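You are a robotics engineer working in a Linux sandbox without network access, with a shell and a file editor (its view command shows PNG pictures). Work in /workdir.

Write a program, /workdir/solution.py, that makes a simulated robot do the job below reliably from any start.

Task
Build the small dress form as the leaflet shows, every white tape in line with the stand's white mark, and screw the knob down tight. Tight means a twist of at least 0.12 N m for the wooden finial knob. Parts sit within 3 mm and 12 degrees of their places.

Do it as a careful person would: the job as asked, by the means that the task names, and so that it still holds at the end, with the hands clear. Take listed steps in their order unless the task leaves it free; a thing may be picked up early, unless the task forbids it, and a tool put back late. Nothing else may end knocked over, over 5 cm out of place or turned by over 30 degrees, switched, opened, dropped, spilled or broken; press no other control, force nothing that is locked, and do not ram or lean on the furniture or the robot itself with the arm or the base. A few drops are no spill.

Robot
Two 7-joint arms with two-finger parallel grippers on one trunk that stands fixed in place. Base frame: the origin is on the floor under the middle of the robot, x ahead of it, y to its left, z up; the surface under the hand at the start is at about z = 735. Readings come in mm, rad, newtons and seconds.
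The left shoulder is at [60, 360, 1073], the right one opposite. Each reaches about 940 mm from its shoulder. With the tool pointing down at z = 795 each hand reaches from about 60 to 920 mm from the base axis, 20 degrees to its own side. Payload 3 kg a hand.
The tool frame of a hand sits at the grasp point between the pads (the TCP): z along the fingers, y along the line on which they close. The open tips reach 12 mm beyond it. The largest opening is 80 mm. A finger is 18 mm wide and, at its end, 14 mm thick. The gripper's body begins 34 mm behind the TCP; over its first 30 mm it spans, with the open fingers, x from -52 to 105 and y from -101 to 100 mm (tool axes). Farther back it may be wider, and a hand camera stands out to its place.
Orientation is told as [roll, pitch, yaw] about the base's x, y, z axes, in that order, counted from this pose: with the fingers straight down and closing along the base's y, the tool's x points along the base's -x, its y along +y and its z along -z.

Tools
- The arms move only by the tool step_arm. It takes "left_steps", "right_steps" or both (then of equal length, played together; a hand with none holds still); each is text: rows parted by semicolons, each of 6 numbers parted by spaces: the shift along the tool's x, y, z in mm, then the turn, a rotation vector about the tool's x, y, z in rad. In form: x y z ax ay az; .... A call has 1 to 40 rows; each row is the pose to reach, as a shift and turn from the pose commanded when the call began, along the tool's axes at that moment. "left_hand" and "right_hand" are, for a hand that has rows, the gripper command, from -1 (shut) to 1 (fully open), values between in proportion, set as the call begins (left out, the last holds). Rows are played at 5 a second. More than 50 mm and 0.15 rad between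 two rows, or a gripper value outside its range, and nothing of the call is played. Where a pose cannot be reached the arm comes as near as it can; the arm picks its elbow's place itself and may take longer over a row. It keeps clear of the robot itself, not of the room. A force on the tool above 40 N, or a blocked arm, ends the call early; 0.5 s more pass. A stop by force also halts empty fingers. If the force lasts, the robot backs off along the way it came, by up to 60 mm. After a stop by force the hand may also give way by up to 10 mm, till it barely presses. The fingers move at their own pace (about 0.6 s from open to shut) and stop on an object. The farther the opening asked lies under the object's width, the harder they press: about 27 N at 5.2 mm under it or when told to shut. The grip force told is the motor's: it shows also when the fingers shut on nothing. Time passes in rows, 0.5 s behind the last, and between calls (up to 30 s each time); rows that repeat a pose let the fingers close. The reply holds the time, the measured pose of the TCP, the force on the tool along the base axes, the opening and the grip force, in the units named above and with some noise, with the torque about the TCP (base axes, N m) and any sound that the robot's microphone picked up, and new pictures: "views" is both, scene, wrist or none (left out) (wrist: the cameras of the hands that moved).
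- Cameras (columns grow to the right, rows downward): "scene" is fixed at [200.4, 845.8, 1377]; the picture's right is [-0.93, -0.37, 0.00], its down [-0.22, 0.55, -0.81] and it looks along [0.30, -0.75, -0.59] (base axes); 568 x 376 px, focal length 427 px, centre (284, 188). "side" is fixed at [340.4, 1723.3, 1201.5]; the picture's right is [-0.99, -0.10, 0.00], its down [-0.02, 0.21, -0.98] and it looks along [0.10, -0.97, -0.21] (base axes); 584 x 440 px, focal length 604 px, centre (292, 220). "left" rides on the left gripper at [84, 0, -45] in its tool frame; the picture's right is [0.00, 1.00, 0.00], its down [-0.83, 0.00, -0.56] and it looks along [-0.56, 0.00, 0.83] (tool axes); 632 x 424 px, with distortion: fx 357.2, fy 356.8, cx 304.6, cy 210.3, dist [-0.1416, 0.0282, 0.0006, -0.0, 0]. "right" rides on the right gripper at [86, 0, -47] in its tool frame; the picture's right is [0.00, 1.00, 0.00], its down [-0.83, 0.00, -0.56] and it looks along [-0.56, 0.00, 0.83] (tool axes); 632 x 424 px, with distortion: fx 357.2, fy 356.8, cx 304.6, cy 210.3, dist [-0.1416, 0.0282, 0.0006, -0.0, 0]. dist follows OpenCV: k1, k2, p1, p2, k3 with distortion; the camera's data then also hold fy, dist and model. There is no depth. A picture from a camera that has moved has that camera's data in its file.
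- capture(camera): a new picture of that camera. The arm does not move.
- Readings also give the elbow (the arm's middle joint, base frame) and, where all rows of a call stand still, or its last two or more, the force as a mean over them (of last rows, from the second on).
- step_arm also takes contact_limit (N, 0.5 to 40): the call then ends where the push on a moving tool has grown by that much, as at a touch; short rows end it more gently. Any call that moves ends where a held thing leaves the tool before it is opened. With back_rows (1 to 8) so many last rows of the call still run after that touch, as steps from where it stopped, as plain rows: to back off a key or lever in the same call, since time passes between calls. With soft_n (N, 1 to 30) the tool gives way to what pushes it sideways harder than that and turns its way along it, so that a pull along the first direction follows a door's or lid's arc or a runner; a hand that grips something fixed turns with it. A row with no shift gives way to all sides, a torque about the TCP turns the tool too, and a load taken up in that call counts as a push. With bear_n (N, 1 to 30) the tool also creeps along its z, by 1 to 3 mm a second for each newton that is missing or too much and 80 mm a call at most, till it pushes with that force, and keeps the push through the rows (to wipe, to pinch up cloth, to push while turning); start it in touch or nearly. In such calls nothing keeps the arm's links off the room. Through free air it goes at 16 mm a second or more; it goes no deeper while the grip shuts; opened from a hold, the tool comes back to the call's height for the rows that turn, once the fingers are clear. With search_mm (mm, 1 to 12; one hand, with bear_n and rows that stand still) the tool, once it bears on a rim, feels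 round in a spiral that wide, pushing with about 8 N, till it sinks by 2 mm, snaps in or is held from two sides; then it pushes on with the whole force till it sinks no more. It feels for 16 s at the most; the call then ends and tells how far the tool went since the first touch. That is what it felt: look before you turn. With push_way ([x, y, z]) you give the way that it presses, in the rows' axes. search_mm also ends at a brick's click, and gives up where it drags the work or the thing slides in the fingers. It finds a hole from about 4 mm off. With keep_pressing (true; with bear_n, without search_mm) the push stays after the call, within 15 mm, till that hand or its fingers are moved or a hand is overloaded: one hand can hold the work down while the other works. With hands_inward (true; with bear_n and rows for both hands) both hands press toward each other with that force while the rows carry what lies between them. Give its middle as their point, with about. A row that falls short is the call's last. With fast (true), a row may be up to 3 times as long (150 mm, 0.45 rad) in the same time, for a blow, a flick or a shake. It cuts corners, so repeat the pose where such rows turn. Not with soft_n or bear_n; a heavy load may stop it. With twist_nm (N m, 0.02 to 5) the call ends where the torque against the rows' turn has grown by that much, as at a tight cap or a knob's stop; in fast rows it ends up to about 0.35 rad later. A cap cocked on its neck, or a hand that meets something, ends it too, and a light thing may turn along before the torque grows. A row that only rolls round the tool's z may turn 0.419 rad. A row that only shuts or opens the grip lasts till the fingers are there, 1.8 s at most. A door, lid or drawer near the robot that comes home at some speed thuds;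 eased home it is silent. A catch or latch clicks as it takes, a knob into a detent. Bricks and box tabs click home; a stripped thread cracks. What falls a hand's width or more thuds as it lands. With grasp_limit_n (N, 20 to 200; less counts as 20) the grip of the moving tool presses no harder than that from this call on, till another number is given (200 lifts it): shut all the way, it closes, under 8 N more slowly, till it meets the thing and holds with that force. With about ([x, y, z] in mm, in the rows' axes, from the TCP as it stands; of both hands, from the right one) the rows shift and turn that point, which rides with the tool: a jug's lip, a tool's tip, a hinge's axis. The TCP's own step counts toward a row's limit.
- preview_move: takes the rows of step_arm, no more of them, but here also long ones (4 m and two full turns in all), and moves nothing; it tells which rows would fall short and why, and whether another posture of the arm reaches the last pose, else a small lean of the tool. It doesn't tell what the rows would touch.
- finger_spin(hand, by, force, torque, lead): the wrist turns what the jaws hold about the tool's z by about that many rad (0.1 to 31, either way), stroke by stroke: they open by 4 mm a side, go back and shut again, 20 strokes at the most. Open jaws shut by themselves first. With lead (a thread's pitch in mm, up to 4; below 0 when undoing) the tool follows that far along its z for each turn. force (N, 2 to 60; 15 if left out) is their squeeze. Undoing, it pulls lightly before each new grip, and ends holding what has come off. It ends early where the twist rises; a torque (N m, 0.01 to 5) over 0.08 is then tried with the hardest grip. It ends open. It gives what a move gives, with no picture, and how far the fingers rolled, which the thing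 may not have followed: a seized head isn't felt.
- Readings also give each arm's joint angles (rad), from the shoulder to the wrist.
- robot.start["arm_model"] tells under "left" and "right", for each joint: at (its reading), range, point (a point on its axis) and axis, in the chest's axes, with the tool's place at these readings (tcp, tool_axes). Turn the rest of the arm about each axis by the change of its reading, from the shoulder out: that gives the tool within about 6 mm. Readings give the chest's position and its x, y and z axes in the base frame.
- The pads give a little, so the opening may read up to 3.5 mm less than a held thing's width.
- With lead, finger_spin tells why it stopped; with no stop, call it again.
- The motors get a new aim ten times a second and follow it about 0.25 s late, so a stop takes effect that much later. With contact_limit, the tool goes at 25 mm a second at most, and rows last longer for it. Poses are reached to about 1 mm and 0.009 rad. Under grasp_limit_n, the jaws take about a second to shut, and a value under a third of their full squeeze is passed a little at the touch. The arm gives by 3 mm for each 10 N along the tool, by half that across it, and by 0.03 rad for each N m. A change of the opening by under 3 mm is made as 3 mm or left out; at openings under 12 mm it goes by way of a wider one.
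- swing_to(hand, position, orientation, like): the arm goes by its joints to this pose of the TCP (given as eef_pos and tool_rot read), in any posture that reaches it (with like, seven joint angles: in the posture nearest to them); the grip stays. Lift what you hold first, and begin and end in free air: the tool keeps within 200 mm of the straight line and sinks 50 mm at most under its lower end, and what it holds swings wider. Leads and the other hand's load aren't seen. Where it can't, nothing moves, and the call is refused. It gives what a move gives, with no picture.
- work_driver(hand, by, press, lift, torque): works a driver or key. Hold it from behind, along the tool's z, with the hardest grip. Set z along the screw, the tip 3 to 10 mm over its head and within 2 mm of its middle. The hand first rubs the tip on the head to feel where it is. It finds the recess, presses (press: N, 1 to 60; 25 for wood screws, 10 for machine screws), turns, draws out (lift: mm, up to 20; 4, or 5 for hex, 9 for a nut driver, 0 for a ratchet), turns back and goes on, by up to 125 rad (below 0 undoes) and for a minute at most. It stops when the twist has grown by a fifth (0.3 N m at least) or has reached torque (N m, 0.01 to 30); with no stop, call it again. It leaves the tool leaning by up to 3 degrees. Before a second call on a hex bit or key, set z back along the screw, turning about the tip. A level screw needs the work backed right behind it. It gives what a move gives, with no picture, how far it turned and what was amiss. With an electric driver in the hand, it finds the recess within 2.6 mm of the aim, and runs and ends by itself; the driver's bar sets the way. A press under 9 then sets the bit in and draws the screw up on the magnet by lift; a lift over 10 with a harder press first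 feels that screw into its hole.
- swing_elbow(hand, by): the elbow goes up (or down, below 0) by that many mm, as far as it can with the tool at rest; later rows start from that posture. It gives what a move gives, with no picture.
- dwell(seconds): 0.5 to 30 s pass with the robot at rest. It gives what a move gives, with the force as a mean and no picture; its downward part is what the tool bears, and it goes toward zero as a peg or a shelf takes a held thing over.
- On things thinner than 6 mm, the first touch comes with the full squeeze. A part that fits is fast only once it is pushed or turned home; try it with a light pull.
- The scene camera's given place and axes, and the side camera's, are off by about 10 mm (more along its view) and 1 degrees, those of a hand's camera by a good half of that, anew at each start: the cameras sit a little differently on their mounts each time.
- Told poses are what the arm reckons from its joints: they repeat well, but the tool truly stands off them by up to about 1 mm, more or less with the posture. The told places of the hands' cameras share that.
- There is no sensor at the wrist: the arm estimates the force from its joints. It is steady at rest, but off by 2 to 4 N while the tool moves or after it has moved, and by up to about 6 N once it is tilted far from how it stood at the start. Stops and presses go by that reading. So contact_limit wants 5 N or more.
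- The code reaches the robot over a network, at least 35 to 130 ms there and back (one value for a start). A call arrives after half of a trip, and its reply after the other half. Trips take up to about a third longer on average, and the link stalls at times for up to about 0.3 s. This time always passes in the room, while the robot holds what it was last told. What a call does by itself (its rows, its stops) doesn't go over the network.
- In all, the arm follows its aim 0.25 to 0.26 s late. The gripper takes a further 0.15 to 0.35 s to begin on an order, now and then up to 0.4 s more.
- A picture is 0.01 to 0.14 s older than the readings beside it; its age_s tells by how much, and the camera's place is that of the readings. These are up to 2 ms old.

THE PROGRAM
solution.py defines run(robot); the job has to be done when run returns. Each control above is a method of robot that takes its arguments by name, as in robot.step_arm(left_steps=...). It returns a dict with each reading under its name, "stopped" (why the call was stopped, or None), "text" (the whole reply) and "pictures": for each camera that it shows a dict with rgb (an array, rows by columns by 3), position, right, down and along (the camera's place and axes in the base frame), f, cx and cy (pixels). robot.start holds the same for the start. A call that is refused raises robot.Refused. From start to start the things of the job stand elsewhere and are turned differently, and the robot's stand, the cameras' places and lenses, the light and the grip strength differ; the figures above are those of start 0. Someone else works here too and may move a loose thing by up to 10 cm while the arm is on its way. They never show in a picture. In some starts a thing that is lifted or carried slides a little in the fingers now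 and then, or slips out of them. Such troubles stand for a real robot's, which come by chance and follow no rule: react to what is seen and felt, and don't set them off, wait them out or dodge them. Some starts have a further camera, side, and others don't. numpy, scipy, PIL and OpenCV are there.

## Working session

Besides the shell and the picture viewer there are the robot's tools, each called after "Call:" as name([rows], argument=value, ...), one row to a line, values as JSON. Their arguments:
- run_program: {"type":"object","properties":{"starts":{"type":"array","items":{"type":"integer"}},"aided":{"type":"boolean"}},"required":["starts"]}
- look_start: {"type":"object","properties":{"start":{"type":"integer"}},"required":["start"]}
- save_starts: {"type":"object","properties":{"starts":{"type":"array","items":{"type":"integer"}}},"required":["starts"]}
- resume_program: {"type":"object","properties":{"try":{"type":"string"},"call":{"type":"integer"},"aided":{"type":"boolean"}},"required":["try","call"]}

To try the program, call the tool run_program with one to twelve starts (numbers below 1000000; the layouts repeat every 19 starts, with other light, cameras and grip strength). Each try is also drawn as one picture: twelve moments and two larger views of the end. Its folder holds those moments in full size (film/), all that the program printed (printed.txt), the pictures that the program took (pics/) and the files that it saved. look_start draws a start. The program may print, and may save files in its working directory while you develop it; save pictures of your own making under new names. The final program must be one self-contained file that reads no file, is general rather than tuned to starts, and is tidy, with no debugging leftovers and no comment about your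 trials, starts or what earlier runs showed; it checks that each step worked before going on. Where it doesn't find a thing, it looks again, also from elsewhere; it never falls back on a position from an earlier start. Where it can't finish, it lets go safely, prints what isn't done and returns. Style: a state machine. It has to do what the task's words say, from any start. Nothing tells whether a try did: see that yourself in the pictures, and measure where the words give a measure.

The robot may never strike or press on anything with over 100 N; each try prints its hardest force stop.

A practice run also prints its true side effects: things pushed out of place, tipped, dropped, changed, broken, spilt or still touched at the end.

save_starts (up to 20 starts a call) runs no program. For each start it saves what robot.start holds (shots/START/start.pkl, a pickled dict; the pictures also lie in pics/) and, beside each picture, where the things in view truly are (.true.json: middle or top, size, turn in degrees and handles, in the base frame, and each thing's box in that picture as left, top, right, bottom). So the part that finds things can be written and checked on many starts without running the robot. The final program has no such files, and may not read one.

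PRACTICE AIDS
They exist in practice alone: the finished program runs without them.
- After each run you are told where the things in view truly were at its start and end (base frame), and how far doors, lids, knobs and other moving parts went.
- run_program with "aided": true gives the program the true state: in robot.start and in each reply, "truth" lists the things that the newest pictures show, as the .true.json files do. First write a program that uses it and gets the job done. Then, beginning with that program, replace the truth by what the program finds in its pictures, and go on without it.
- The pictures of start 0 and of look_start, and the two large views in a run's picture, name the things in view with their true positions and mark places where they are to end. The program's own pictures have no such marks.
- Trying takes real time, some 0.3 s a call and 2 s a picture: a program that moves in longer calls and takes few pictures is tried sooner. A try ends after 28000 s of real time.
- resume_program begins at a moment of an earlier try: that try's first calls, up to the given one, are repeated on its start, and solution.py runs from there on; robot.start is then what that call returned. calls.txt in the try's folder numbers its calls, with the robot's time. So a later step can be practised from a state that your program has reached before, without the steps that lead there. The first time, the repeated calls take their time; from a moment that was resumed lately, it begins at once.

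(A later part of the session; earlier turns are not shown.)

```bash
cd /workdir && cat src/60_job.py
```

```text
# ---------------------------------------------------------------- the job

class State(Enum):
    LOOK_ROUND = auto()
    CALIBRATE = auto()
    TAKE_STOCK = auto()
    PLAN_NEXT = auto()
    APPROACH = auto()
    GRASP = auto()
    SET_ASIDE = auto()
    ALIGN = auto()
    THREAD = auto()
    INSPECT = auto()
    STEADY_FORM = auto()
    SCREW = auto()
    TIGHTEN = auto()
    RELEASE = auto()
    RECOVER = auto()
    GIVE_UP = auto()
    DONE = auto()


# Places of the left camera (x, y, yaw, pitch, roll); those of later rounds count from the board's middle.
ROUNDS = [[(420, 90, 0, 24, 0), (600, 90, 0, 24, 0), (600, 320, 0, 24, 10), (420, 320, 0, 24, 10)],
          [(-90, 130, -60, 24, 0), (130, 150, -110, 24, 0), (130, 420, -30, 24, 0), (-40, 450, 0, 24, 0)],
          [(-60, 20, 0, 40, 0), (160, 20, -20, 20, 0), (160, 300, 20, 20, 0), (0, 300, 20, 40, 0)]]
TRIES_A_PART = 7
TOUCH_N = 8
# How far below the rod's tip a part's foot is led, and how far it has to get before it is let go.
THREAD_DEPTH = {CAP: (14.0, 8.0), KNOB: (6.0, 2.3)}
STROKE = 150 * DEGREE
SINK_A_STROKE = 0.8 * STROKE / (2 * np.pi)
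FELT_GIVE, TIGHT_NM = 1.6, 0.12
AIMS_ASIDE = np.array([(0, 0, 0), (0, 0, 0), (1.0, 1.2, 0), (-1.0, -1.2, 0), (-1.5, 1.0, 0), (1.5, -1.0, 0)])


class Builder:
    """The state machine: each state is the method of its name, which returns the next state."""

    def __init__(self, robot):
        self.arms, self.refused = [Arm(robot, "left"), Arm(robot, "right")], robot.Refused
        self.board = self.stand = self.plan = self.held = None
        self.subject, self.holder, self.knob = ORDER[0], None, None
        self.leaflet = np.empty((0, 3))
        self.views, self.round = [], 0
        self.loose, self.stacked = {}, []
        self.within_reach, self.failed, self.tries = set(), [], Counter()
        self.touches, self.trouble = 0, ""

    def run(self, state=State.LOOK_ROUND):
        while state is not State.DONE:
            snapshot(self, state)  #dbg
            try:
                state = getattr(self, state.name.lower())()
            except (Setback, self.refused) as error:
                self.trouble = str(error)
                print(f"{self.subject.name}: {self.trouble}")
                self.tries[self.subject] += 1
                state = State.RECOVER if self.tries[self.subject] < TRIES_A_PART else State.GIVE_UP

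    @property
    def due(self):
        """The part whose turn it is."""
        return ORDER[len(self.stacked)]

    @property
    def arm(self):
        return self.plan.arm

    def surroundings(self, arm, without=(), stacked=None):
        """What is in an arm's way, leaving out some loose parts."""
        obstacles = [balls(self.leaflet, 8)]
        for other in self.arms:
            obstacles.append(balls(other.chain.shoulder + np.outer(np.arange(-300, 61, 60), UP), 65))
            if other is not arm:
                links, tool = other.chain.links(other.joints)
                obstacles += [links, balls(apply(tool, box((0, 70), (-60, 0, 60), (-60,))), 60)]
        if self.stand:
            load = [shape.points[::3] + SEAT[shape] * UP for shape in (self.stacked if stacked is None else stacked)]
            obstacles.append(balls(apply(self.stand.pose, np.concatenate([self.stand.shape.points[::2], *load])), 2))
            obstacles.append(balls(apply(self.stand.pose, np.outer(np.arange(20, ROD_TOP - 8, 6), UP)), 10))
        obstacles += [balls(thing.hull[::3], 1) for shape, thing in self.loose.items() if shape not in without]
        return Surroundings(self.board, obstacles)

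    def look(self, arm):
        """A picture in which what the arm holds is left out."""
        view = arm.look()
        if self.held and arm is self.arm:
            view.hide(apply(arm.pose, self.held.hull), 6)
        return view

    # ------------------------------------------------------------ finding out where things are

    def look_round(self):
        if self.round == len(ROUNDS):
            self.trouble = f"the {self.due.name if self.stand else 'stand'} is nowhere to be seen"
            return State.GIVE_UP
        for arm in self.arms:
            arm.park()
        for arm in self.arms:
            x0, y0 = self.board[:2, 3] if self.round else (0, 0)
            for x, y, *angles in ROUNDS[self.round]:
                pose = arm.vantage(x0 + x, y0 + arm.side * y, *angles)
                if self.round == 0 or self.surroundings(arm).rehearse(arm, [[pose]], 80) < np.inf:
                    arm.travel(pose)
                    self.views.append(self.look(arm))
            arm.park()
        self.round += 1
        return State.TAKE_STOCK if all(arm.camera.calibrated for arm in self.arms) else State.CALIBRATE

    def calibrate(self):
        """Finds how the cameras really sit, with more pictures from all round the stand."""
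        for arm in self.arms:
            arm.camera.balance_on([view for view in self.views if view.camera is arm.camera])
        self.board = find_board(self.views)
        self.stand = find_bare_stand(self.views, self.search_area())
        if not self.stand:
            return State.LOOK_ROUND
        self.choose_rests()
        for arm in self.arms:
            for yaw in (10, -80, -170):
                arm.travel(tool_pose([*self.stand.pose[:2, 3], TIP_Z + 35], arm.side * yaw * DEGREE))
                self.views.append(arm.look())
            arm.park()
            own = [view for view in self.views if view.camera is arm.camera]
            resolve(agree(sightings_in(own, [self.stand.shape, *ORDER], self.search_area())), [arm.camera])
            arm.camera.calibrated = True
            note(arm.hand, offset(arm.camera.correction, np.eye(4)) * [1, 1, 1, 57.3, 57.3, 57.3])  #dbg
        self.board = find_board(self.views)
        return State.TAKE_STOCK

    def search_area(self):
        """The cells of GRID in which parts may lie; it widens from round to round."""
        area = beyond(self.board, GRID) < 70 * self.round
        if len(self.leaflet):
            foot = self.leaflet[self.leaflet[:, 2] == TABLE_Z]
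            area &= GRID[..., 0] < np.interp(GRID[..., 1], foot[:, 1], foot[:, 0] + 50, np.inf, np.inf)
        return area

    def choose_rests(self):
        """Lets the arms wait well to the sides of the stand."""
        y = self.stand.pose[1, 3]
        self.arms[0].rest_y = max(y + 380, 480)
        self.arms[1].rest_y = max(min(y - 380, -450), self.board[1, 3] - BOARD_SIZE[1] / 2 - 10)
        for arm in self.arms:
            arm.park()

    def take_stock(self):
        if len(self.stacked) < 2:
            stand = find_bare_stand(self.views, self.search_area())
        else:
            stand = find_loaded_stand(self.views, self.search_area(), Stand(self.stacked), self.stand.pose)
        if not stand:
            return State.LOOK_ROUND
        note('stand', against(stand))  #dbg
        self.stand = Thing(Stand(self.stacked), stand.pose)
        if not self.held and self.due_is_on(self.views):
            return self.count_as_on()
        for view, body in itertools.product(self.views, self.stand.shape.bodies):
            view.hide(self.stand.place(body))
        wanted = [shape for shape in ORDER[len(self.stacked):] if not (self.held and shape is self.held.shape)]
        self.loose = resolve(agree(sightings_in(self.views, wanted, self.search_area())))
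        self.loose = {shape: downhill(thing) for shape, thing in self.loose.items()}
        for thing in self.loose.values(): note(' ', against(thing))  #dbg
        if not len(self.leaflet):
            self.leaflet = find_leaflet(self.views, self.board, self.loose.values())
        missing = [shape for shape in wanted if shape not in self.loose]
        if self.due in missing or (missing and self.round < 2):
            return State.LOOK_ROUND
        self.within_reach.clear()
        self.choose_rests()
        if self.held:
            return State.ALIGN if self.plan.direct and self.tries[self.subject] % 3 else State.SET_ASIDE
        return State.PLAN_NEXT

    # ------------------------------------------------------------ taking a part

    def plan_for(self, shape, direct):
        """A direct plan reckons with things as they will be at the part's turn, the other kind as they are."""
        before = ORDER[:ORDER.index(shape)] if direct else self.stacked
        around = {arm: self.surroundings(arm, [shape, *before], before) for arm in self.arms}
        return plan_pick(self.loose[shape], self.stand, around, direct, self.failed)

    def choose_plan(self):
        for shape in ORDER[len(self.stacked) + 1:]:
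            if shape in self.loose and shape not in self.within_reach:
                self.within_reach.add(shape)
                if not self.plan_for(shape, True) and (plan := self.plan_for(shape, False)):
                    return plan
        plan = self.plan_for(self.due, True) or self.plan_for(self.due, False)
        place = self.loose[self.due].pose
        for neighbour in sorted(self.loose.values(), key=lambda thing: apart(thing.pose, place))[1:]:
            if not plan and apart(neighbour.pose, place) < 110:
                plan = self.plan_for(neighbour.shape, False)
        return plan

    def plan_next(self):
        self.subject = self.due
        if self.due not in self.loose:
            return State.RECOVER
        plan = self.choose_plan()
        if not plan:
            raise Setback("there is no room to take it")
        self.plan, self.subject = plan, plan.shape
        note('plan', plan.arm.hand, plan.shape.name, plan.direct, plan.opening, angles(self.loose[plan.shape].pose @ plan.grip))  #dbg
        return State.APPROACH

    def grasp_pose(self):
        return clear_of_table(self.loose[self.plan.shape], self.plan.grip, self.plan.opening,
                              self.surroundings(self.arm))[0]

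    def find_again(self, reach):
        """Checks in a new picture that the planned part lies where it did, and measures its place."""
        shape, view = self.plan.shape, self.arm.look()
        thing = refit(self.loose[shape], view, reach)
        note('seen', against(thing), 'merit', merit(thing, [view]), keep(view, [thing]))  #dbg
        step = offset(thing.pose, self.loose[shape].pose)
        if merit(thing, [view]) < 0.45 or norm(step[:2]) > 1.5 * reach:
            raise Setback("it isn't where it was")
        if shape.taped and tape_contrast(turned(thing, np.pi), view) > tape_contrast(thing, view) + 0.25:
            raise Setback("its tape is on the other side")
        self.loose[shape] = thing

    def approach(self):
        arm, pose = self.arm, self.grasp_pose()
        self.failed.append((arm, pose))
        arm.travel(shifted(pose, 60 * UP), opening=self.plan.opening)
        self.find_again(6)
        pose = self.grasp_pose()
        arm.move(shifted(pose, 32 * UP))
        if arm.feel(pose, TOUCH_N) and arm.pose[2, 3] > pose[2, 3] + 3:
            raise Setback("a finger touched something on the way down")
        return State.GRASP

    def grasp(self):
        arm, shape = self.arm, self.plan.shape
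        view = arm.look().bare(arm.pose)
        thing = Thing(shape, inverse(arm.pose) @ self.loose[shape].pose, np.array([5, 5, 1, 0.02, 0.02, 0.1]))
        fit([(thing, view)], 3)
        note('between', thing.support, offset(thing.pose, thing.expected), keep(view, [thing]))  #dbg
        if thing.support < 0.3:
            raise Setback("it isn't between the fingers")
        arm.shut()
        self.held = thing
        note('width', arm.width, arm.force)  #dbg
        self.check_grip()
        del self.loose[shape]
        arm.move(aloft(arm.pose))
        self.check_grip()
        self.failed.pop()
        return State.ALIGN if self.plan.direct else State.SET_ASIDE

    def check_grip(self):
        if self.arm.width < 0.4 * self.held.shape.size.min():
            self.held = None
            raise Setback("it is not in the fingers")

    def measure_held(self):
        """Finds how the part sits in the fingers; returns the picture, with the part left out, or None."""
        self.check_grip()
        view = self.arm.look()
        local = view.bare(self.arm.pose)
        thing = find_in_hand(self.held.shape, self.held.pose, local, self.arm.width)
        note('held', against(thing, self.arm.pose), 'slid', offset(thing.pose, self.held.pose), self.arm.width, keep(local, [thing]))  #dbg
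        if thing.support < 0.45:
            return None
        self.held = thing
        view.hide(apply(self.arm.pose, thing.hull), 4)
        return view

    def let_go(self, rise):
        """Opens the fingers clear of the part and takes the hand up."""
        self.arm.set_fingers(np.ptp(apply(self.held.pose, self.held.shape.points)[:, 1]) + 12, rows=5)
        self.held = None
        self.arm.move(shifted(self.arm.pose, rise * UP))

    def put_down(self):
        """Stands the held part on a roomy spot of the board."""
        arm, shape = self.arm, self.held.shape
        pose = plan_set_down(arm, self.held, self.surroundings(arm))
        if pose is None:
            raise Setback("there is no room to set it down")
        arm.travel(shifted(pose, 25 * UP))
        self.check_grip()
        arm.feel(shifted(pose, -4 * UP), TOUCH_N, pace=2.5)
        place = arm.pose @ self.held.pose
        self.loose[shape] = Thing(shape, upright([*place[:2, 3], BOARD_Z], yaw_of(place)), FLAT)
        self.let_go(60)

    def set_aside(self):
        """Moves the held part to where it is easy to take."""
        self.measure_held()
        self.put_down()
        self.find_again(10)
        self.tries[self.subject] += 1
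        self.arm.park()
        return State.PLAN_NEXT

    # ------------------------------------------------------------ putting a part on the rod

    def measure_stand(self, view):
        stand = Thing(Stand(self.stacked), at_height(self.stand.pose, BOARD_Z), FLAT * [1, 1, 1, 1, 1, 0.04])
        fit([(stand, view)], 6)
        note('stand', against(stand), 'mark', tape_contrast(stand, view), keep(view, [stand]))  #dbg
        if stand.support < 0.5 or (self.due.taped and tape_contrast(stand, view) < 0.3):
            raise Setback("the stand isn't where it was")
        self.stand = stand

    def aim(self, gap):
        return over_rod(self.arm, self.held.shape, inverse(self.held.pose), self.stand, gap)

    def align(self):
        """Brings the hole over the rod, measuring both in the same picture."""
        self.arm.travel(self.aim(18))
        for _ in range(4):
            view = self.measure_held()
            if not view or tilt_of(self.aim(0) @ frame(axes=TOOL_DOWN)) > 20 * DEGREE:
                return State.SET_ASIDE
            self.measure_stand(view)
            miss = offset(self.aim(0), self.arm.pose)
            note('miss', miss)  #dbg
            if norm(miss[:2]) < 3 and norm(miss[3:]) < 3 * DEGREE:
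                return State.THREAD
            self.arm.move(self.aim(14), pace=10)
        raise Setback("the hole doesn't stay over the rod")

    def thread(self):
        """Lowers the part until the rod is through it, and lets it slide down."""
        arm, shape = self.arm, self.held.shape
        aside = self.stand.pose[:3, :3] @ AIMS_ASIDE[self.touches % len(AIMS_ASIDE)]
        arm.move(shifted(self.aim(5), aside), pace=10)
        depth, enough = THREAD_DEPTH.get(shape, (20.0, 8.0))
        goal = shifted(self.aim(-depth), aside)
        touched = arm.feel(goal, TOUCH_N, pace=2 if shape is KNOB else 3)
        note('thread', touched, offset(arm.pose, goal), arm.force)  #dbg
        view = arm.look().bare(arm.pose)
        still = fit_in_hand(shape, self.held.pose, view, arm.width, STEADY, ignored=[DARK])
        note('still', against(still, arm.pose), offset(still.pose, self.held.pose), 'depth', TIP_Z - (arm.pose @ still.pose)[2, 3], keep(view, [still]))  #dbg
        if still.support > 0.6 * self.held.support and (arm.pose @ still.pose)[2, 3] < TIP_Z - enough:
            self.let_go(TRAVEL_Z - arm.pose[2, 3])
            return State.INSPECT
        self.touches += 1
        if self.touches % len(AIMS_ASIDE) == 0:
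            raise Setback("it doesn't go onto the rod")
        return State.ALIGN

    def due_is_on(self, views):
        """Whether the views show the due part in its place; the knob may still be at the top of its thread."""
        shape = self.due
        seat = self.stand.pose @ frame((SEAT[shape] + 3 * (shape is KNOB)) * UP)
        views = [view for view in views if in_sight(view, seat[:3, 3])]
        if not views:
            return False
        thing = Thing(shape, seat, np.array([0.7, 0.7, 10, 0.02, 0.02, 0.2]))
        fit([(thing, view) for view in views], 4)
        miss = offset(thing.pose, seat)
        note('seat', shape.name, miss, 'merit', merit(thing, views), keep(views[0], [thing]))  #dbg
        return (merit(thing, views) > 0.4 and norm(miss[:3]) < 4 + 2 * (shape is KNOB)
                and (not shape.taped or abs(miss[5]) < 12 * DEGREE))

    def count_as_on(self):
        print(f"{self.due.name}: on the stand")
        self.touches = 0
        if self.due is KNOB:
            return State.STEADY_FORM
        self.stacked.append(self.due)
        return State.PLAN_NEXT

    def inspect(self):
        view = self.arm.look()
        self.arm.park()
        if not self.due_is_on([view]):
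            raise Setback("it doesn't show in its place")
        return self.count_as_on()

    # ------------------------------------------------------------ screwing the knob down

    def steady_form(self):
        """Takes the form by its waist, so that it doesn't turn along with the knob."""
        hold = plan_hold(self.stand, {arm: self.surroundings(arm, stacked=ORDER) for arm in self.arms}, self.failed)
        if not hold:
            raise Setback("there is no room to hold the form")
        arm, (high, beside, waist) = hold.arm, way_to_waist(self.stand.pose @ hold.grip)
        note('hold', arm.hand, waist[:3, 2], hold.grip[:3, 2])  #dbg
        self.failed.append((arm, waist))
        arm.travel(high, opening=80)
        arm.move(beside)
        self.measure_stand(arm.look())
        _, beside, waist = way_to_waist(self.stand.pose @ hold.grip)
        arm.move(beside)
        self.holder = arm
        arm.move(waist, pace=10)
        arm.shut(FULL_GRIP_N)
        note('waist', arm.width, arm.force, arm.torque * 100)  #dbg
        if arm.width < 15:
            raise Setback("the form isn't between the fingers")
        self.knob = Thing(KNOB, self.stand.pose @ frame((SEAT[KNOB] + 4) * UP))
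        self.turner.travel(self.over_knob(-STROKE / 2, 25), opening=KNOB.size[0] + 12)
        return State.SCREW

    @property
    def turner(self):
        return next(arm for arm in self.arms if arm is not self.holder)

    def over_knob(self, yaw, rise):
        place = self.knob.pose[:3, 3] + (GRIP_HEIGHT[KNOB] + rise) * UP
        return tool_pose(place, yaw - self.turner.side * OUTWARD_YAW)

    def measure_knob(self):
        """Looks at the knob from two sides and puts the open fingers round it; tells its height over its seat."""
        arm, views = self.turner, []
        for yaw in (-STROKE / 2, STROKE / 2):
            arm.move(self.over_knob(yaw, 25))
            views.append(arm.look())
        knob = Thing(KNOB, self.knob.pose, np.array([5, 5, 5, 0.01, 0.01, 0.01]))
        fit([(knob, view) for view in views], 5)
        note('knob', against(knob), 'merit', merit(knob, views), 'gap', knob.pose[2, 3] - BOARD_Z - SEAT[KNOB], keep(views[0], [knob]))  #dbg
        if merit(knob, views) < 0.4:
            raise Setback("it doesn't show on top of the form")
        self.knob = knob
        arm.move(self.over_knob(STROKE / 2, 0), pace=8)
        return knob.pose[2, 3] - BOARD_Z - SEAT[KNOB]

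    def stroke(self, angle=STROKE, **options):
        """Turns the knob by a stroke of the wrist and goes back open; tells whether the stroke was cut short."""
        arm, start = self.turner, self.turner.pose
        arm.set_fingers(0, rows=4, grasp_limit_n=FULL_GRIP_N)
        if arm.width < 0.7 * KNOB.size[0]:
            raise Setback("it is not between the fingers")
        stopped = arm.roll(angle, **options)
        note('stroke', bool(stopped), arm.torque[2], arm.width, arm.force)  #dbg
        arm.set_fingers(KNOB.size[0] + 12, rows=4)
        arm.roll(offset(inverse(arm.pose) @ start, np.eye(4))[5])
        if stopped and "torque" not in stopped:
            raise Setback(stopped)
        return bool(stopped)

    def screw(self):
        """Runs the knob down until it is near the cap."""
        for _ in range(int((self.measure_knob() - 1.5) / SINK_A_STROKE)):
            self.stroke()
        return State.TIGHTEN

    def tighten(self):
        """Turns on till the felt is squeezed and the fingers slip; then two slow turns must meet a hard twist."""
        gap = self.measure_knob()
        if gap > 3.5:
            raise Setback("it doesn't go down")
        for strokes in (int((gap + FELT_GIVE) / SINK_A_STROKE), 2, 2, 2):
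            for _ in range(strokes):
                self.stroke()
            if all(self.stroke(30 * DEGREE, twist_nm=1.7 * TIGHT_NM) for _ in range(2)):
                print("knob: tight")
                return State.RELEASE
        raise Setback("it doesn't get tight")

    def release(self):
        """Takes both hands away and checks that the form stands complete."""
        arm = self.turner
        self.clear_hands()
        view = arm.look()
        for each in self.arms:
            each.park()
        self.measure_stand(view)
        if not self.due_is_on([view]):
            raise Setback("it doesn't show in its place")
        print("The dress form is built.")
        return State.DONE

    # ------------------------------------------------------------ when something goes wrong

    def clear_hands(self):
        """Takes the hands up; the one at the form's waist lets go last and backs out first."""
        for arm in sorted(self.arms, key=lambda each: each is self.holder):
            if arm is self.holder:
                arm.set_fingers(80, rows=6)
                high, beside, _ = way_to_waist(arm.pose)
                arm.move(beside, pace=15)
                self.holder = None
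                arm.move(high)
            elif arm.pose[2, 3] < TRAVEL_Z - 3:
                arm.play(way(arm.pose, aloft(arm.pose)))

    def recover(self):
        """Takes the hands up and starts looking anew."""
        self.clear_hands()
        if self.held:
            self.arm.shut()
            if self.arm.width < 0.4 * self.held.shape.size.min():
                self.held = None
        for arm in self.arms:
            if not (self.held and arm is self.arm):
                arm.set_fingers(80)
        self.views, self.round = [], 0
        return State.LOOK_ROUND

    def give_up(self):
        """Sets down what is held, takes the hands away and tells what isn't done."""
        try:
            self.clear_hands()
            if self.held:
                self.put_down()
            for arm in self.arms:
                arm.park()
        except (Setback, self.refused) as error:
            print(f"Couldn't take the hands away: {error}.")
        print(f"Not done, as {self.trouble}. Not in place: "
              + ", ".join(shape.name for shape in ORDER[len(self.stacked):]))
        return State.DONE


def run(robot):
    Builder(robot).run()
```

```bash
cd /workdir && cat debug_part.py && cat tmp/t_hold2.py && cat tmp/state.py && cat tmp/x_waist.py && cat tmp/t_plan.py
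```

```text
# ---- development only
import pickle, time as _time
_LOG = open('log.txt', 'w'); _D = dict(truth={}, n=0, time=0, t0=_time.time())
_TN = {'column': 'turned column', 'neck': 'cream felt neck', 'neck cap': 'brass neck cap', 'knob': 'wooden finial knob', 'stand': 'iron dress form stand'}
def _f(a):
    if isinstance(a, np.ndarray):
        if a.shape == (6,): a = a * [1, 1, 1, 57.3, 57.3, 57.3] if np.abs(a[3:]).max() < 3.2 and not _D.get('raw') else a
        return '[' + ' '.join('%.1f' % v for v in a.ravel()) + ']'
    return '%.2f' % a if isinstance(a, (float, np.floating)) else str(a)
def note(*a): print('%3d %4.0f %4.0f' % (_D['n'], _D['time'], _time.time() - _D['t0']), *map(_f, a), file=_LOG, flush=True)
def angles(pose): return np.r_[pose[:3, 3], Rotation.from_matrix(pose[:3, :3] @ TOOL_DOWN).as_euler('xyz')]
def against(thing, origin=np.eye(4)):
    n = thing.shape.name; t = _D['truth'].get(_TN.get(n, n.replace(' slice', ' felt slice'))); pose = origin @ thing.pose
    m = apply(pose, thing.shape.middle); s = '%s %s yaw %.0f tilt %.0f s%.2f' % (n, _f(m), yaw_of(pose) / DEGREE, tilt_of(pose) / DEGREE, thing.support)
    if t: s += ' ERR %s %s T%s' % (_f((m - t['centre'])[:2 if n == 'stand' else 3]), '%.1f' % (wrap(yaw_of(pose) - t['yaw'] * DEGREE) / DEGREE) if thing.shape.tape is not None else '', t['tilt'])
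    return s
def keep(view, things):
    im = cv2.resize(view.rgb, None, fx=2, fy=2, interpolation=cv2.INTER_CUBIC)[..., ::-1].copy()
    for thing in things:
        for m in thing.matches:
            if m.view is view:
                for p, w, e in zip(view.project(thing.place(m.points)), m.weights, misses(m)):
                    cv2.circle(im, tuple(np.round((p * 2 + .5) * 16).astype(int)), 24, (0, 255, 0) if w > .3 and abs(e) < 1.3 else (0, 0, 255), -1, cv2.LINE_AA, 4)
    name = 'k%03d_%s.jpg' % (_D['n'], things[0].shape.name.replace(' ', '') if things else ''); cv2.imwrite(name, im[::-1, ::-1]); return name
class _Spy:
    def __init__(self, robot): self.robot, self.start, self.Refused = robot, robot.start, robot.Refused; self.take(robot.start); self.calls = open('texts.txt', 'w')
    def take(self, reply):
        _D['time'] = reply.get('time', _D['time'])
        for t in reply.get('truth', []): _D['truth'][t['name']] = t
    def __getattr__(self, name):
        def call(**kw):
            reply = getattr(self.robot, name)(**kw); _D['n'] += 1; self.take(reply)
            print(_D['n'], name, {k: (v if len(str(v)) < 80 else '%d rows, last %s' % (v.count(';') + 1, v.split(';')[-1]) if isinstance(v, str) else '..') for k, v in kw.items()}, '\n', reply['text'][:1500], file=self.calls, flush=True)
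            heard = [l for l in reply['text'].split('\n') if 'heard' in l or 'short' in l]
            if reply.get('stopped') or heard: note('   !', name, reply.get('stopped'), heard)
            if name == 'capture':
                pickle.dump(dict(picture=reply['pictures'][kw['camera']], hand=kw['camera'], truth=reply.get('truth'), last=_D.get('last'), cams=[(a.camera.correction, a.camera.balance) for a in _D['b'].arms]), open('p%03d.pkl' % _D['n'], 'wb'))
            elif 'left_eef_pos' in reply or 'right_eef_pos' in reply: _D['last'] = {k: v for k, v in reply.items() if k not in ('pictures', 'text', 'truth')}
            return reply
        return call
_SH = {s.name: s for s in ORDER}
def snapshot(b, state):
    note(state.name)
    th = lambda t: t and (t.shape.name, t.pose, t.support)
    p = b.plan
    pickle.dump(dict(last=_D.get('last'), n=_D['n'], state=state.name, board=b.board, stand=th(b.stand), held=th(b.held), leaflet=b.leaflet, loose=[th(t) for t in b.loose.values()], stacked=len(b.stacked), holder=b.holder and b.holder.hand, knob=th(b.knob),
                     reach=[s.name for s in b.within_reach], plan=p and (p.arm.hand, p.shape.name, *p[2:]), arms=[(a.camera.correction, a.camera.balance, a.camera.calibrated, a.rest_y) for a in b.arms]), open('s%03d.pkl' % _D['n'], 'wb'))
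def restore(b, d):
    b.board, b.leaflet, b.stacked = d['board'], d['leaflet'], ORDER[:d['stacked']]
    def th(e):
        if not e: return None
        t = Thing(_SH.get(e[0]) or Stand(b.stacked), e[1], FLAT); t.support = e[2]; return t
    b.stand, b.held, b.loose, b.within_reach = th(d['stand']), th(d['held']), {_SH[e[0]]: th(e) for e in d['loose']}, {_SH[n] for n in d['reach']}
    for a, e in zip(b.arms, d['arms']): a.camera.correction, a.camera.balance, a.camera.calibrated, a.rest_y = e
    b.holder, b.knob = d.get('holder') and b.arms[d['holder'] == 'right'], th(d.get('knob'))
    p = d['plan']; b.plan = p and Plan(b.arms[p[0] == 'right'], _SH[p[1]], *p[2:])
    b.subject = b.plan.shape if b.plan else b.due
    return State[d['state']]
RESUME = None
def run(robot):
    if RESUME: robot.start.setdefault('arm_model', RESUME['start']['arm_model']); [robot.start.setdefault(k, v) for k, v in RESUME['last'].items()]
    else: pickle.dump({k: v for k, v in robot.start.items() if k != 'pictures'}, open('start.pkl', 'wb'))
    b = _D['b'] = Builder(_Spy(robot))
    try:
        if RESUME:
            _D['n'] = RESUME['n']; _D['last'] = RESUME['last']
            for a in b.arms: a.chain = Chain(RESUME['start'], a.hand)
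            state = restore(b, RESUME)
            experiment(b) if 'experiment' in globals() else b.run(state)
        else: b.run()
    finally: note('end')
import sys,time; sys.path.insert(0,'.'); sys.path.insert(0,'tmp')
from t_plan import *
for k in map(int,sys.argv[1:]):
    b=world(k); b.stacked=ORDER[:]; b.loose={}; out=[]; y0=yaw_of(b.stand.pose)
    for y in [y0,*np.arange(0,180,20)*DEGREE]:
        b.stand.pose=upright(b.stand.pose[:3,3],y); around={a:b.surroundings(a) for a in b.arms}
        h=plan_hold(b.stand,around,[])
        if not h: out.append('NONE'); continue
        P=b.stand.pose@h.grip; rel=np.degrees(np.arctan2(h.grip[1,2],h.grip[0,2])); c=around[h.arm].rehearse(h.arm,[way_to_waist(P,20)],80)
        out.append('%s%.0f%s%s(%.1f)'%(h.arm.hand[0],np.degrees(np.arctan2(P[1,2],P[0,2])),'LEN' if abs(np.cos(np.radians(rel)))>.7 else '','s' if abs(rel-90*round(rel/90))>3 else '',c))
    print(k,b.stand.pose[:2,3].round(),*out)
import sys; sys.path.insert(0,'/workdir')
import os; os.chdir('/workdir')
from dev import *
import tempfile
code=''.join(open(f).read() for f in sorted(glob.glob('/workdir/src/*.py')))+open('/workdir/debug_part.py').read()
os.makedirs('/workdir/tmp/scratch',exist_ok=True); os.chdir('/workdir/tmp/scratch')
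exec(compile(code,'src','exec'),globals())
def note(*a): print(*map(_f,a))
class R: Refused=KeyError
def builder(run,n):
    d=pickle.load(open(f'/workdir/runs/{run}/s{n:03d}.pkl','rb')); r=R(); r.start=pickle.load(open(f'/workdir/runs/{run}/start.pkl','rb'))
    b=Builder(r); restore(b,d)
    for a in b.arms: a.read(d['last']); a.park=lambda:None
    for t in r.start.get('truth',[]): _D['truth'][t['name']]=t
    return b
def view_of(b,run,n):
    d=pickle.load(open(f'/workdir/runs/{run}/p{n:03d}.pkl','rb')); a=b.arms[d['hand']=='right']; a.read(d['last'])
    v=View(d['picture'],a.camera)
    for body in finger_bodies(a.width): v.hide(apply(a.pose,body),4)
    for t in d['truth'] or []: _D['truth'][t['name']]=t
    return v
def pics(run,a,b): return [n for n in range(a,b+1) if os.path.exists(f'/workdir/runs/{run}/p{n:03d}.pkl')]
def why(b,sh,direct):
    th=b.loose[sh]
    for arm in b.arms:
        around=b.surroundings(arm,[sh])
        for grip,op,cost in grips(sh,direct):
            pose,rise=clear_of_table(th,grip,op,around); room=around.hand_room(pose,op); w='room %.0f rise %.0f'%(room,rise)
            if room>0 and rise<7:
                w='ok'; chain=arm.chain
                for joints,p in chain.journey(arm.joints,arm.pose,[pose]):
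                    links,tool=chain.links(joints); h=around.hand_room(tool,op); l=around.link_room(links); sl=np.abs(joints[:,None]-chain.limits).min(1)
                    if h<0 or l<0 or sl.min()<.06 or joints[3]<.51 or (p is not None and norm(offset(tool,p)/REACHED)>1):
                        w='hand %.0f link %.0f slack j%d %.2f miss %s at %s'%(h,l,sl.argmin()+1,sl.min(),p is not None and norm(offset(tool,p)/REACHED).round(1),tool[:3,3].round()); break
            print(arm.hand,Rotation.from_matrix(pose[:3,:3]@TOOL_DOWN).as_euler('xyz',True).round(),op.round(),w)
def experiment(b):
    def tell(tag, arm):
        arm.look(); T = _D['truth']; s = T['iron dress form stand']; Rm = turn(s['yaw'] * DEGREE * UP)
        print(tag, 'w', arm.width, 'g', _D['last'][arm.hand + '_gripper_force'], _f(((np.array(T['green felt slice']['centre']) - s['centre']) @ Rm)[:2]), _f((arm.force @ Rm)[:2]))
    hold = plan_hold(b.stand, {arm: b.surroundings(arm, stacked=ORDER) for arm in b.arms}, [])
    arm, (high, beside, waist) = hold.arm, way_to_waist(b.stand.pose @ hold.grip)
    arm.travel(high, opening=80); arm.move(beside)
    def true():
        s = _D['truth']['iron dress form stand']; return upright([*s['centre'][:2], 741], s['yaw'] * DEGREE)
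    for op in (36, 33, 30):
          for side in (0, 1.5, -1.5, 3):
            arm.move(true() @ hold.grip @ frame((0, side, 0)), pace=10); arm.set_fingers(op, rows=6, grasp_limit_n=200); tell('op %d side %.1f' % (op, side), arm)
            arm.set_fingers(80, rows=5)
    b.holder = arm; b.clear_hands(); arm.park()
    for a in b.arms:
      for spin in (90, 270):
        for skew in (0, 15, -15):
            grip = tool_pose((0, 0, WAIST_Z), (spin + skew) * DEGREE, 89 * DEGREE) @ frame((0, 0, -4)); pose = true() @ grip
            if pose[0, 2] > 0: print(a.hand, spin, skew, _f(pose[:3, 2]), b.surroundings(a, stacked=ORDER).rehearse(a, [way_to_waist(pose, 20)], 80))
import sys,time; sys.path.insert(0,'.')
from dev import *
globals().update(src('00','10','20','30','40','50','60'))
note=lambda *a:None
class R: Refused=KeyError
def world(k):
    r=R(); r.start=pickle.load(open(f'shots/{k}/start.pkl','rb')); b=Builder(r); T=all_truth(k)
    tb=truth_of(T,'dress form project board'); b.board=upright([*tb['centre'][:2],741],np.radians(tb['yaw']+90))
    def th(sh):
        t=truth_of(T,sh.name); P=upright([*t['centre'][:2],741],np.radians(t['yaw'])); 
        if t['tilt']:
            d=(np.array(t['centre'][:2])-b.board[:2,3]); e=np.abs(d)-BOARD_SIZE/2; out=np.zeros(3); out[e.argmax()]=np.sign(d[e.argmax()])
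            P=frame(t['centre'],turn(np.cross(UP,out)*np.radians(t['tilt']))@P[:3,:3]); return downhill(Thing(sh,shifted(P,-P[:3,:3]@sh.middle)))
        return Thing(sh,shifted(P,-P[:3,:3]@(sh.middle*[1,1,0])+(t['foot_top_z'][0]-741)*UP),FLAT)
    b.stand=th(Stand()); b.loose={s:th(s) for s in ORDER}
    tl=truth_of(T,'dress form leaflet')
    if tl:
        P=upright([*tl['centre'][:2],735],np.radians(tl['yaw']+90)); b.leaflet=np.array([apply(P,[-96-15+.45*z,y,0])+z*UP for y in range(-230,231,12) for z in range(0,281,14)])
    for a in b.arms:
        def park(a=a): a.pose=a.rest; a.joints=a.chain.posture(a.rest)
        a.park=park
    b.choose_rests(); return b
if __name__=='__main__':
  for k in map(int,sys.argv[1:]):
    b=world(k); t0=time.time(); out=[]
    for sh in ORDER:
        p=b.plan_for(sh,True)
        if not p: p=b.plan_for(sh,False)
        if not p: out.append(sh.name+' NONE'); continue
        pose=b.loose[sh].pose@p.grip; a=Rotation.from_matrix(pose[:3,:3]@TOOL_DOWN).as_euler('xyz',True)
        out.append(f"{sh.name[:3]}:{p.arm.hand[0]}{a[2]:.0f}"+(f"p{a[1]:.0f}" if abs(a[1])>1 else '')+('' if p.direct else ' ASIDE'))
    print(k,round(time.time()-t0),'s',' '.join(out))
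```

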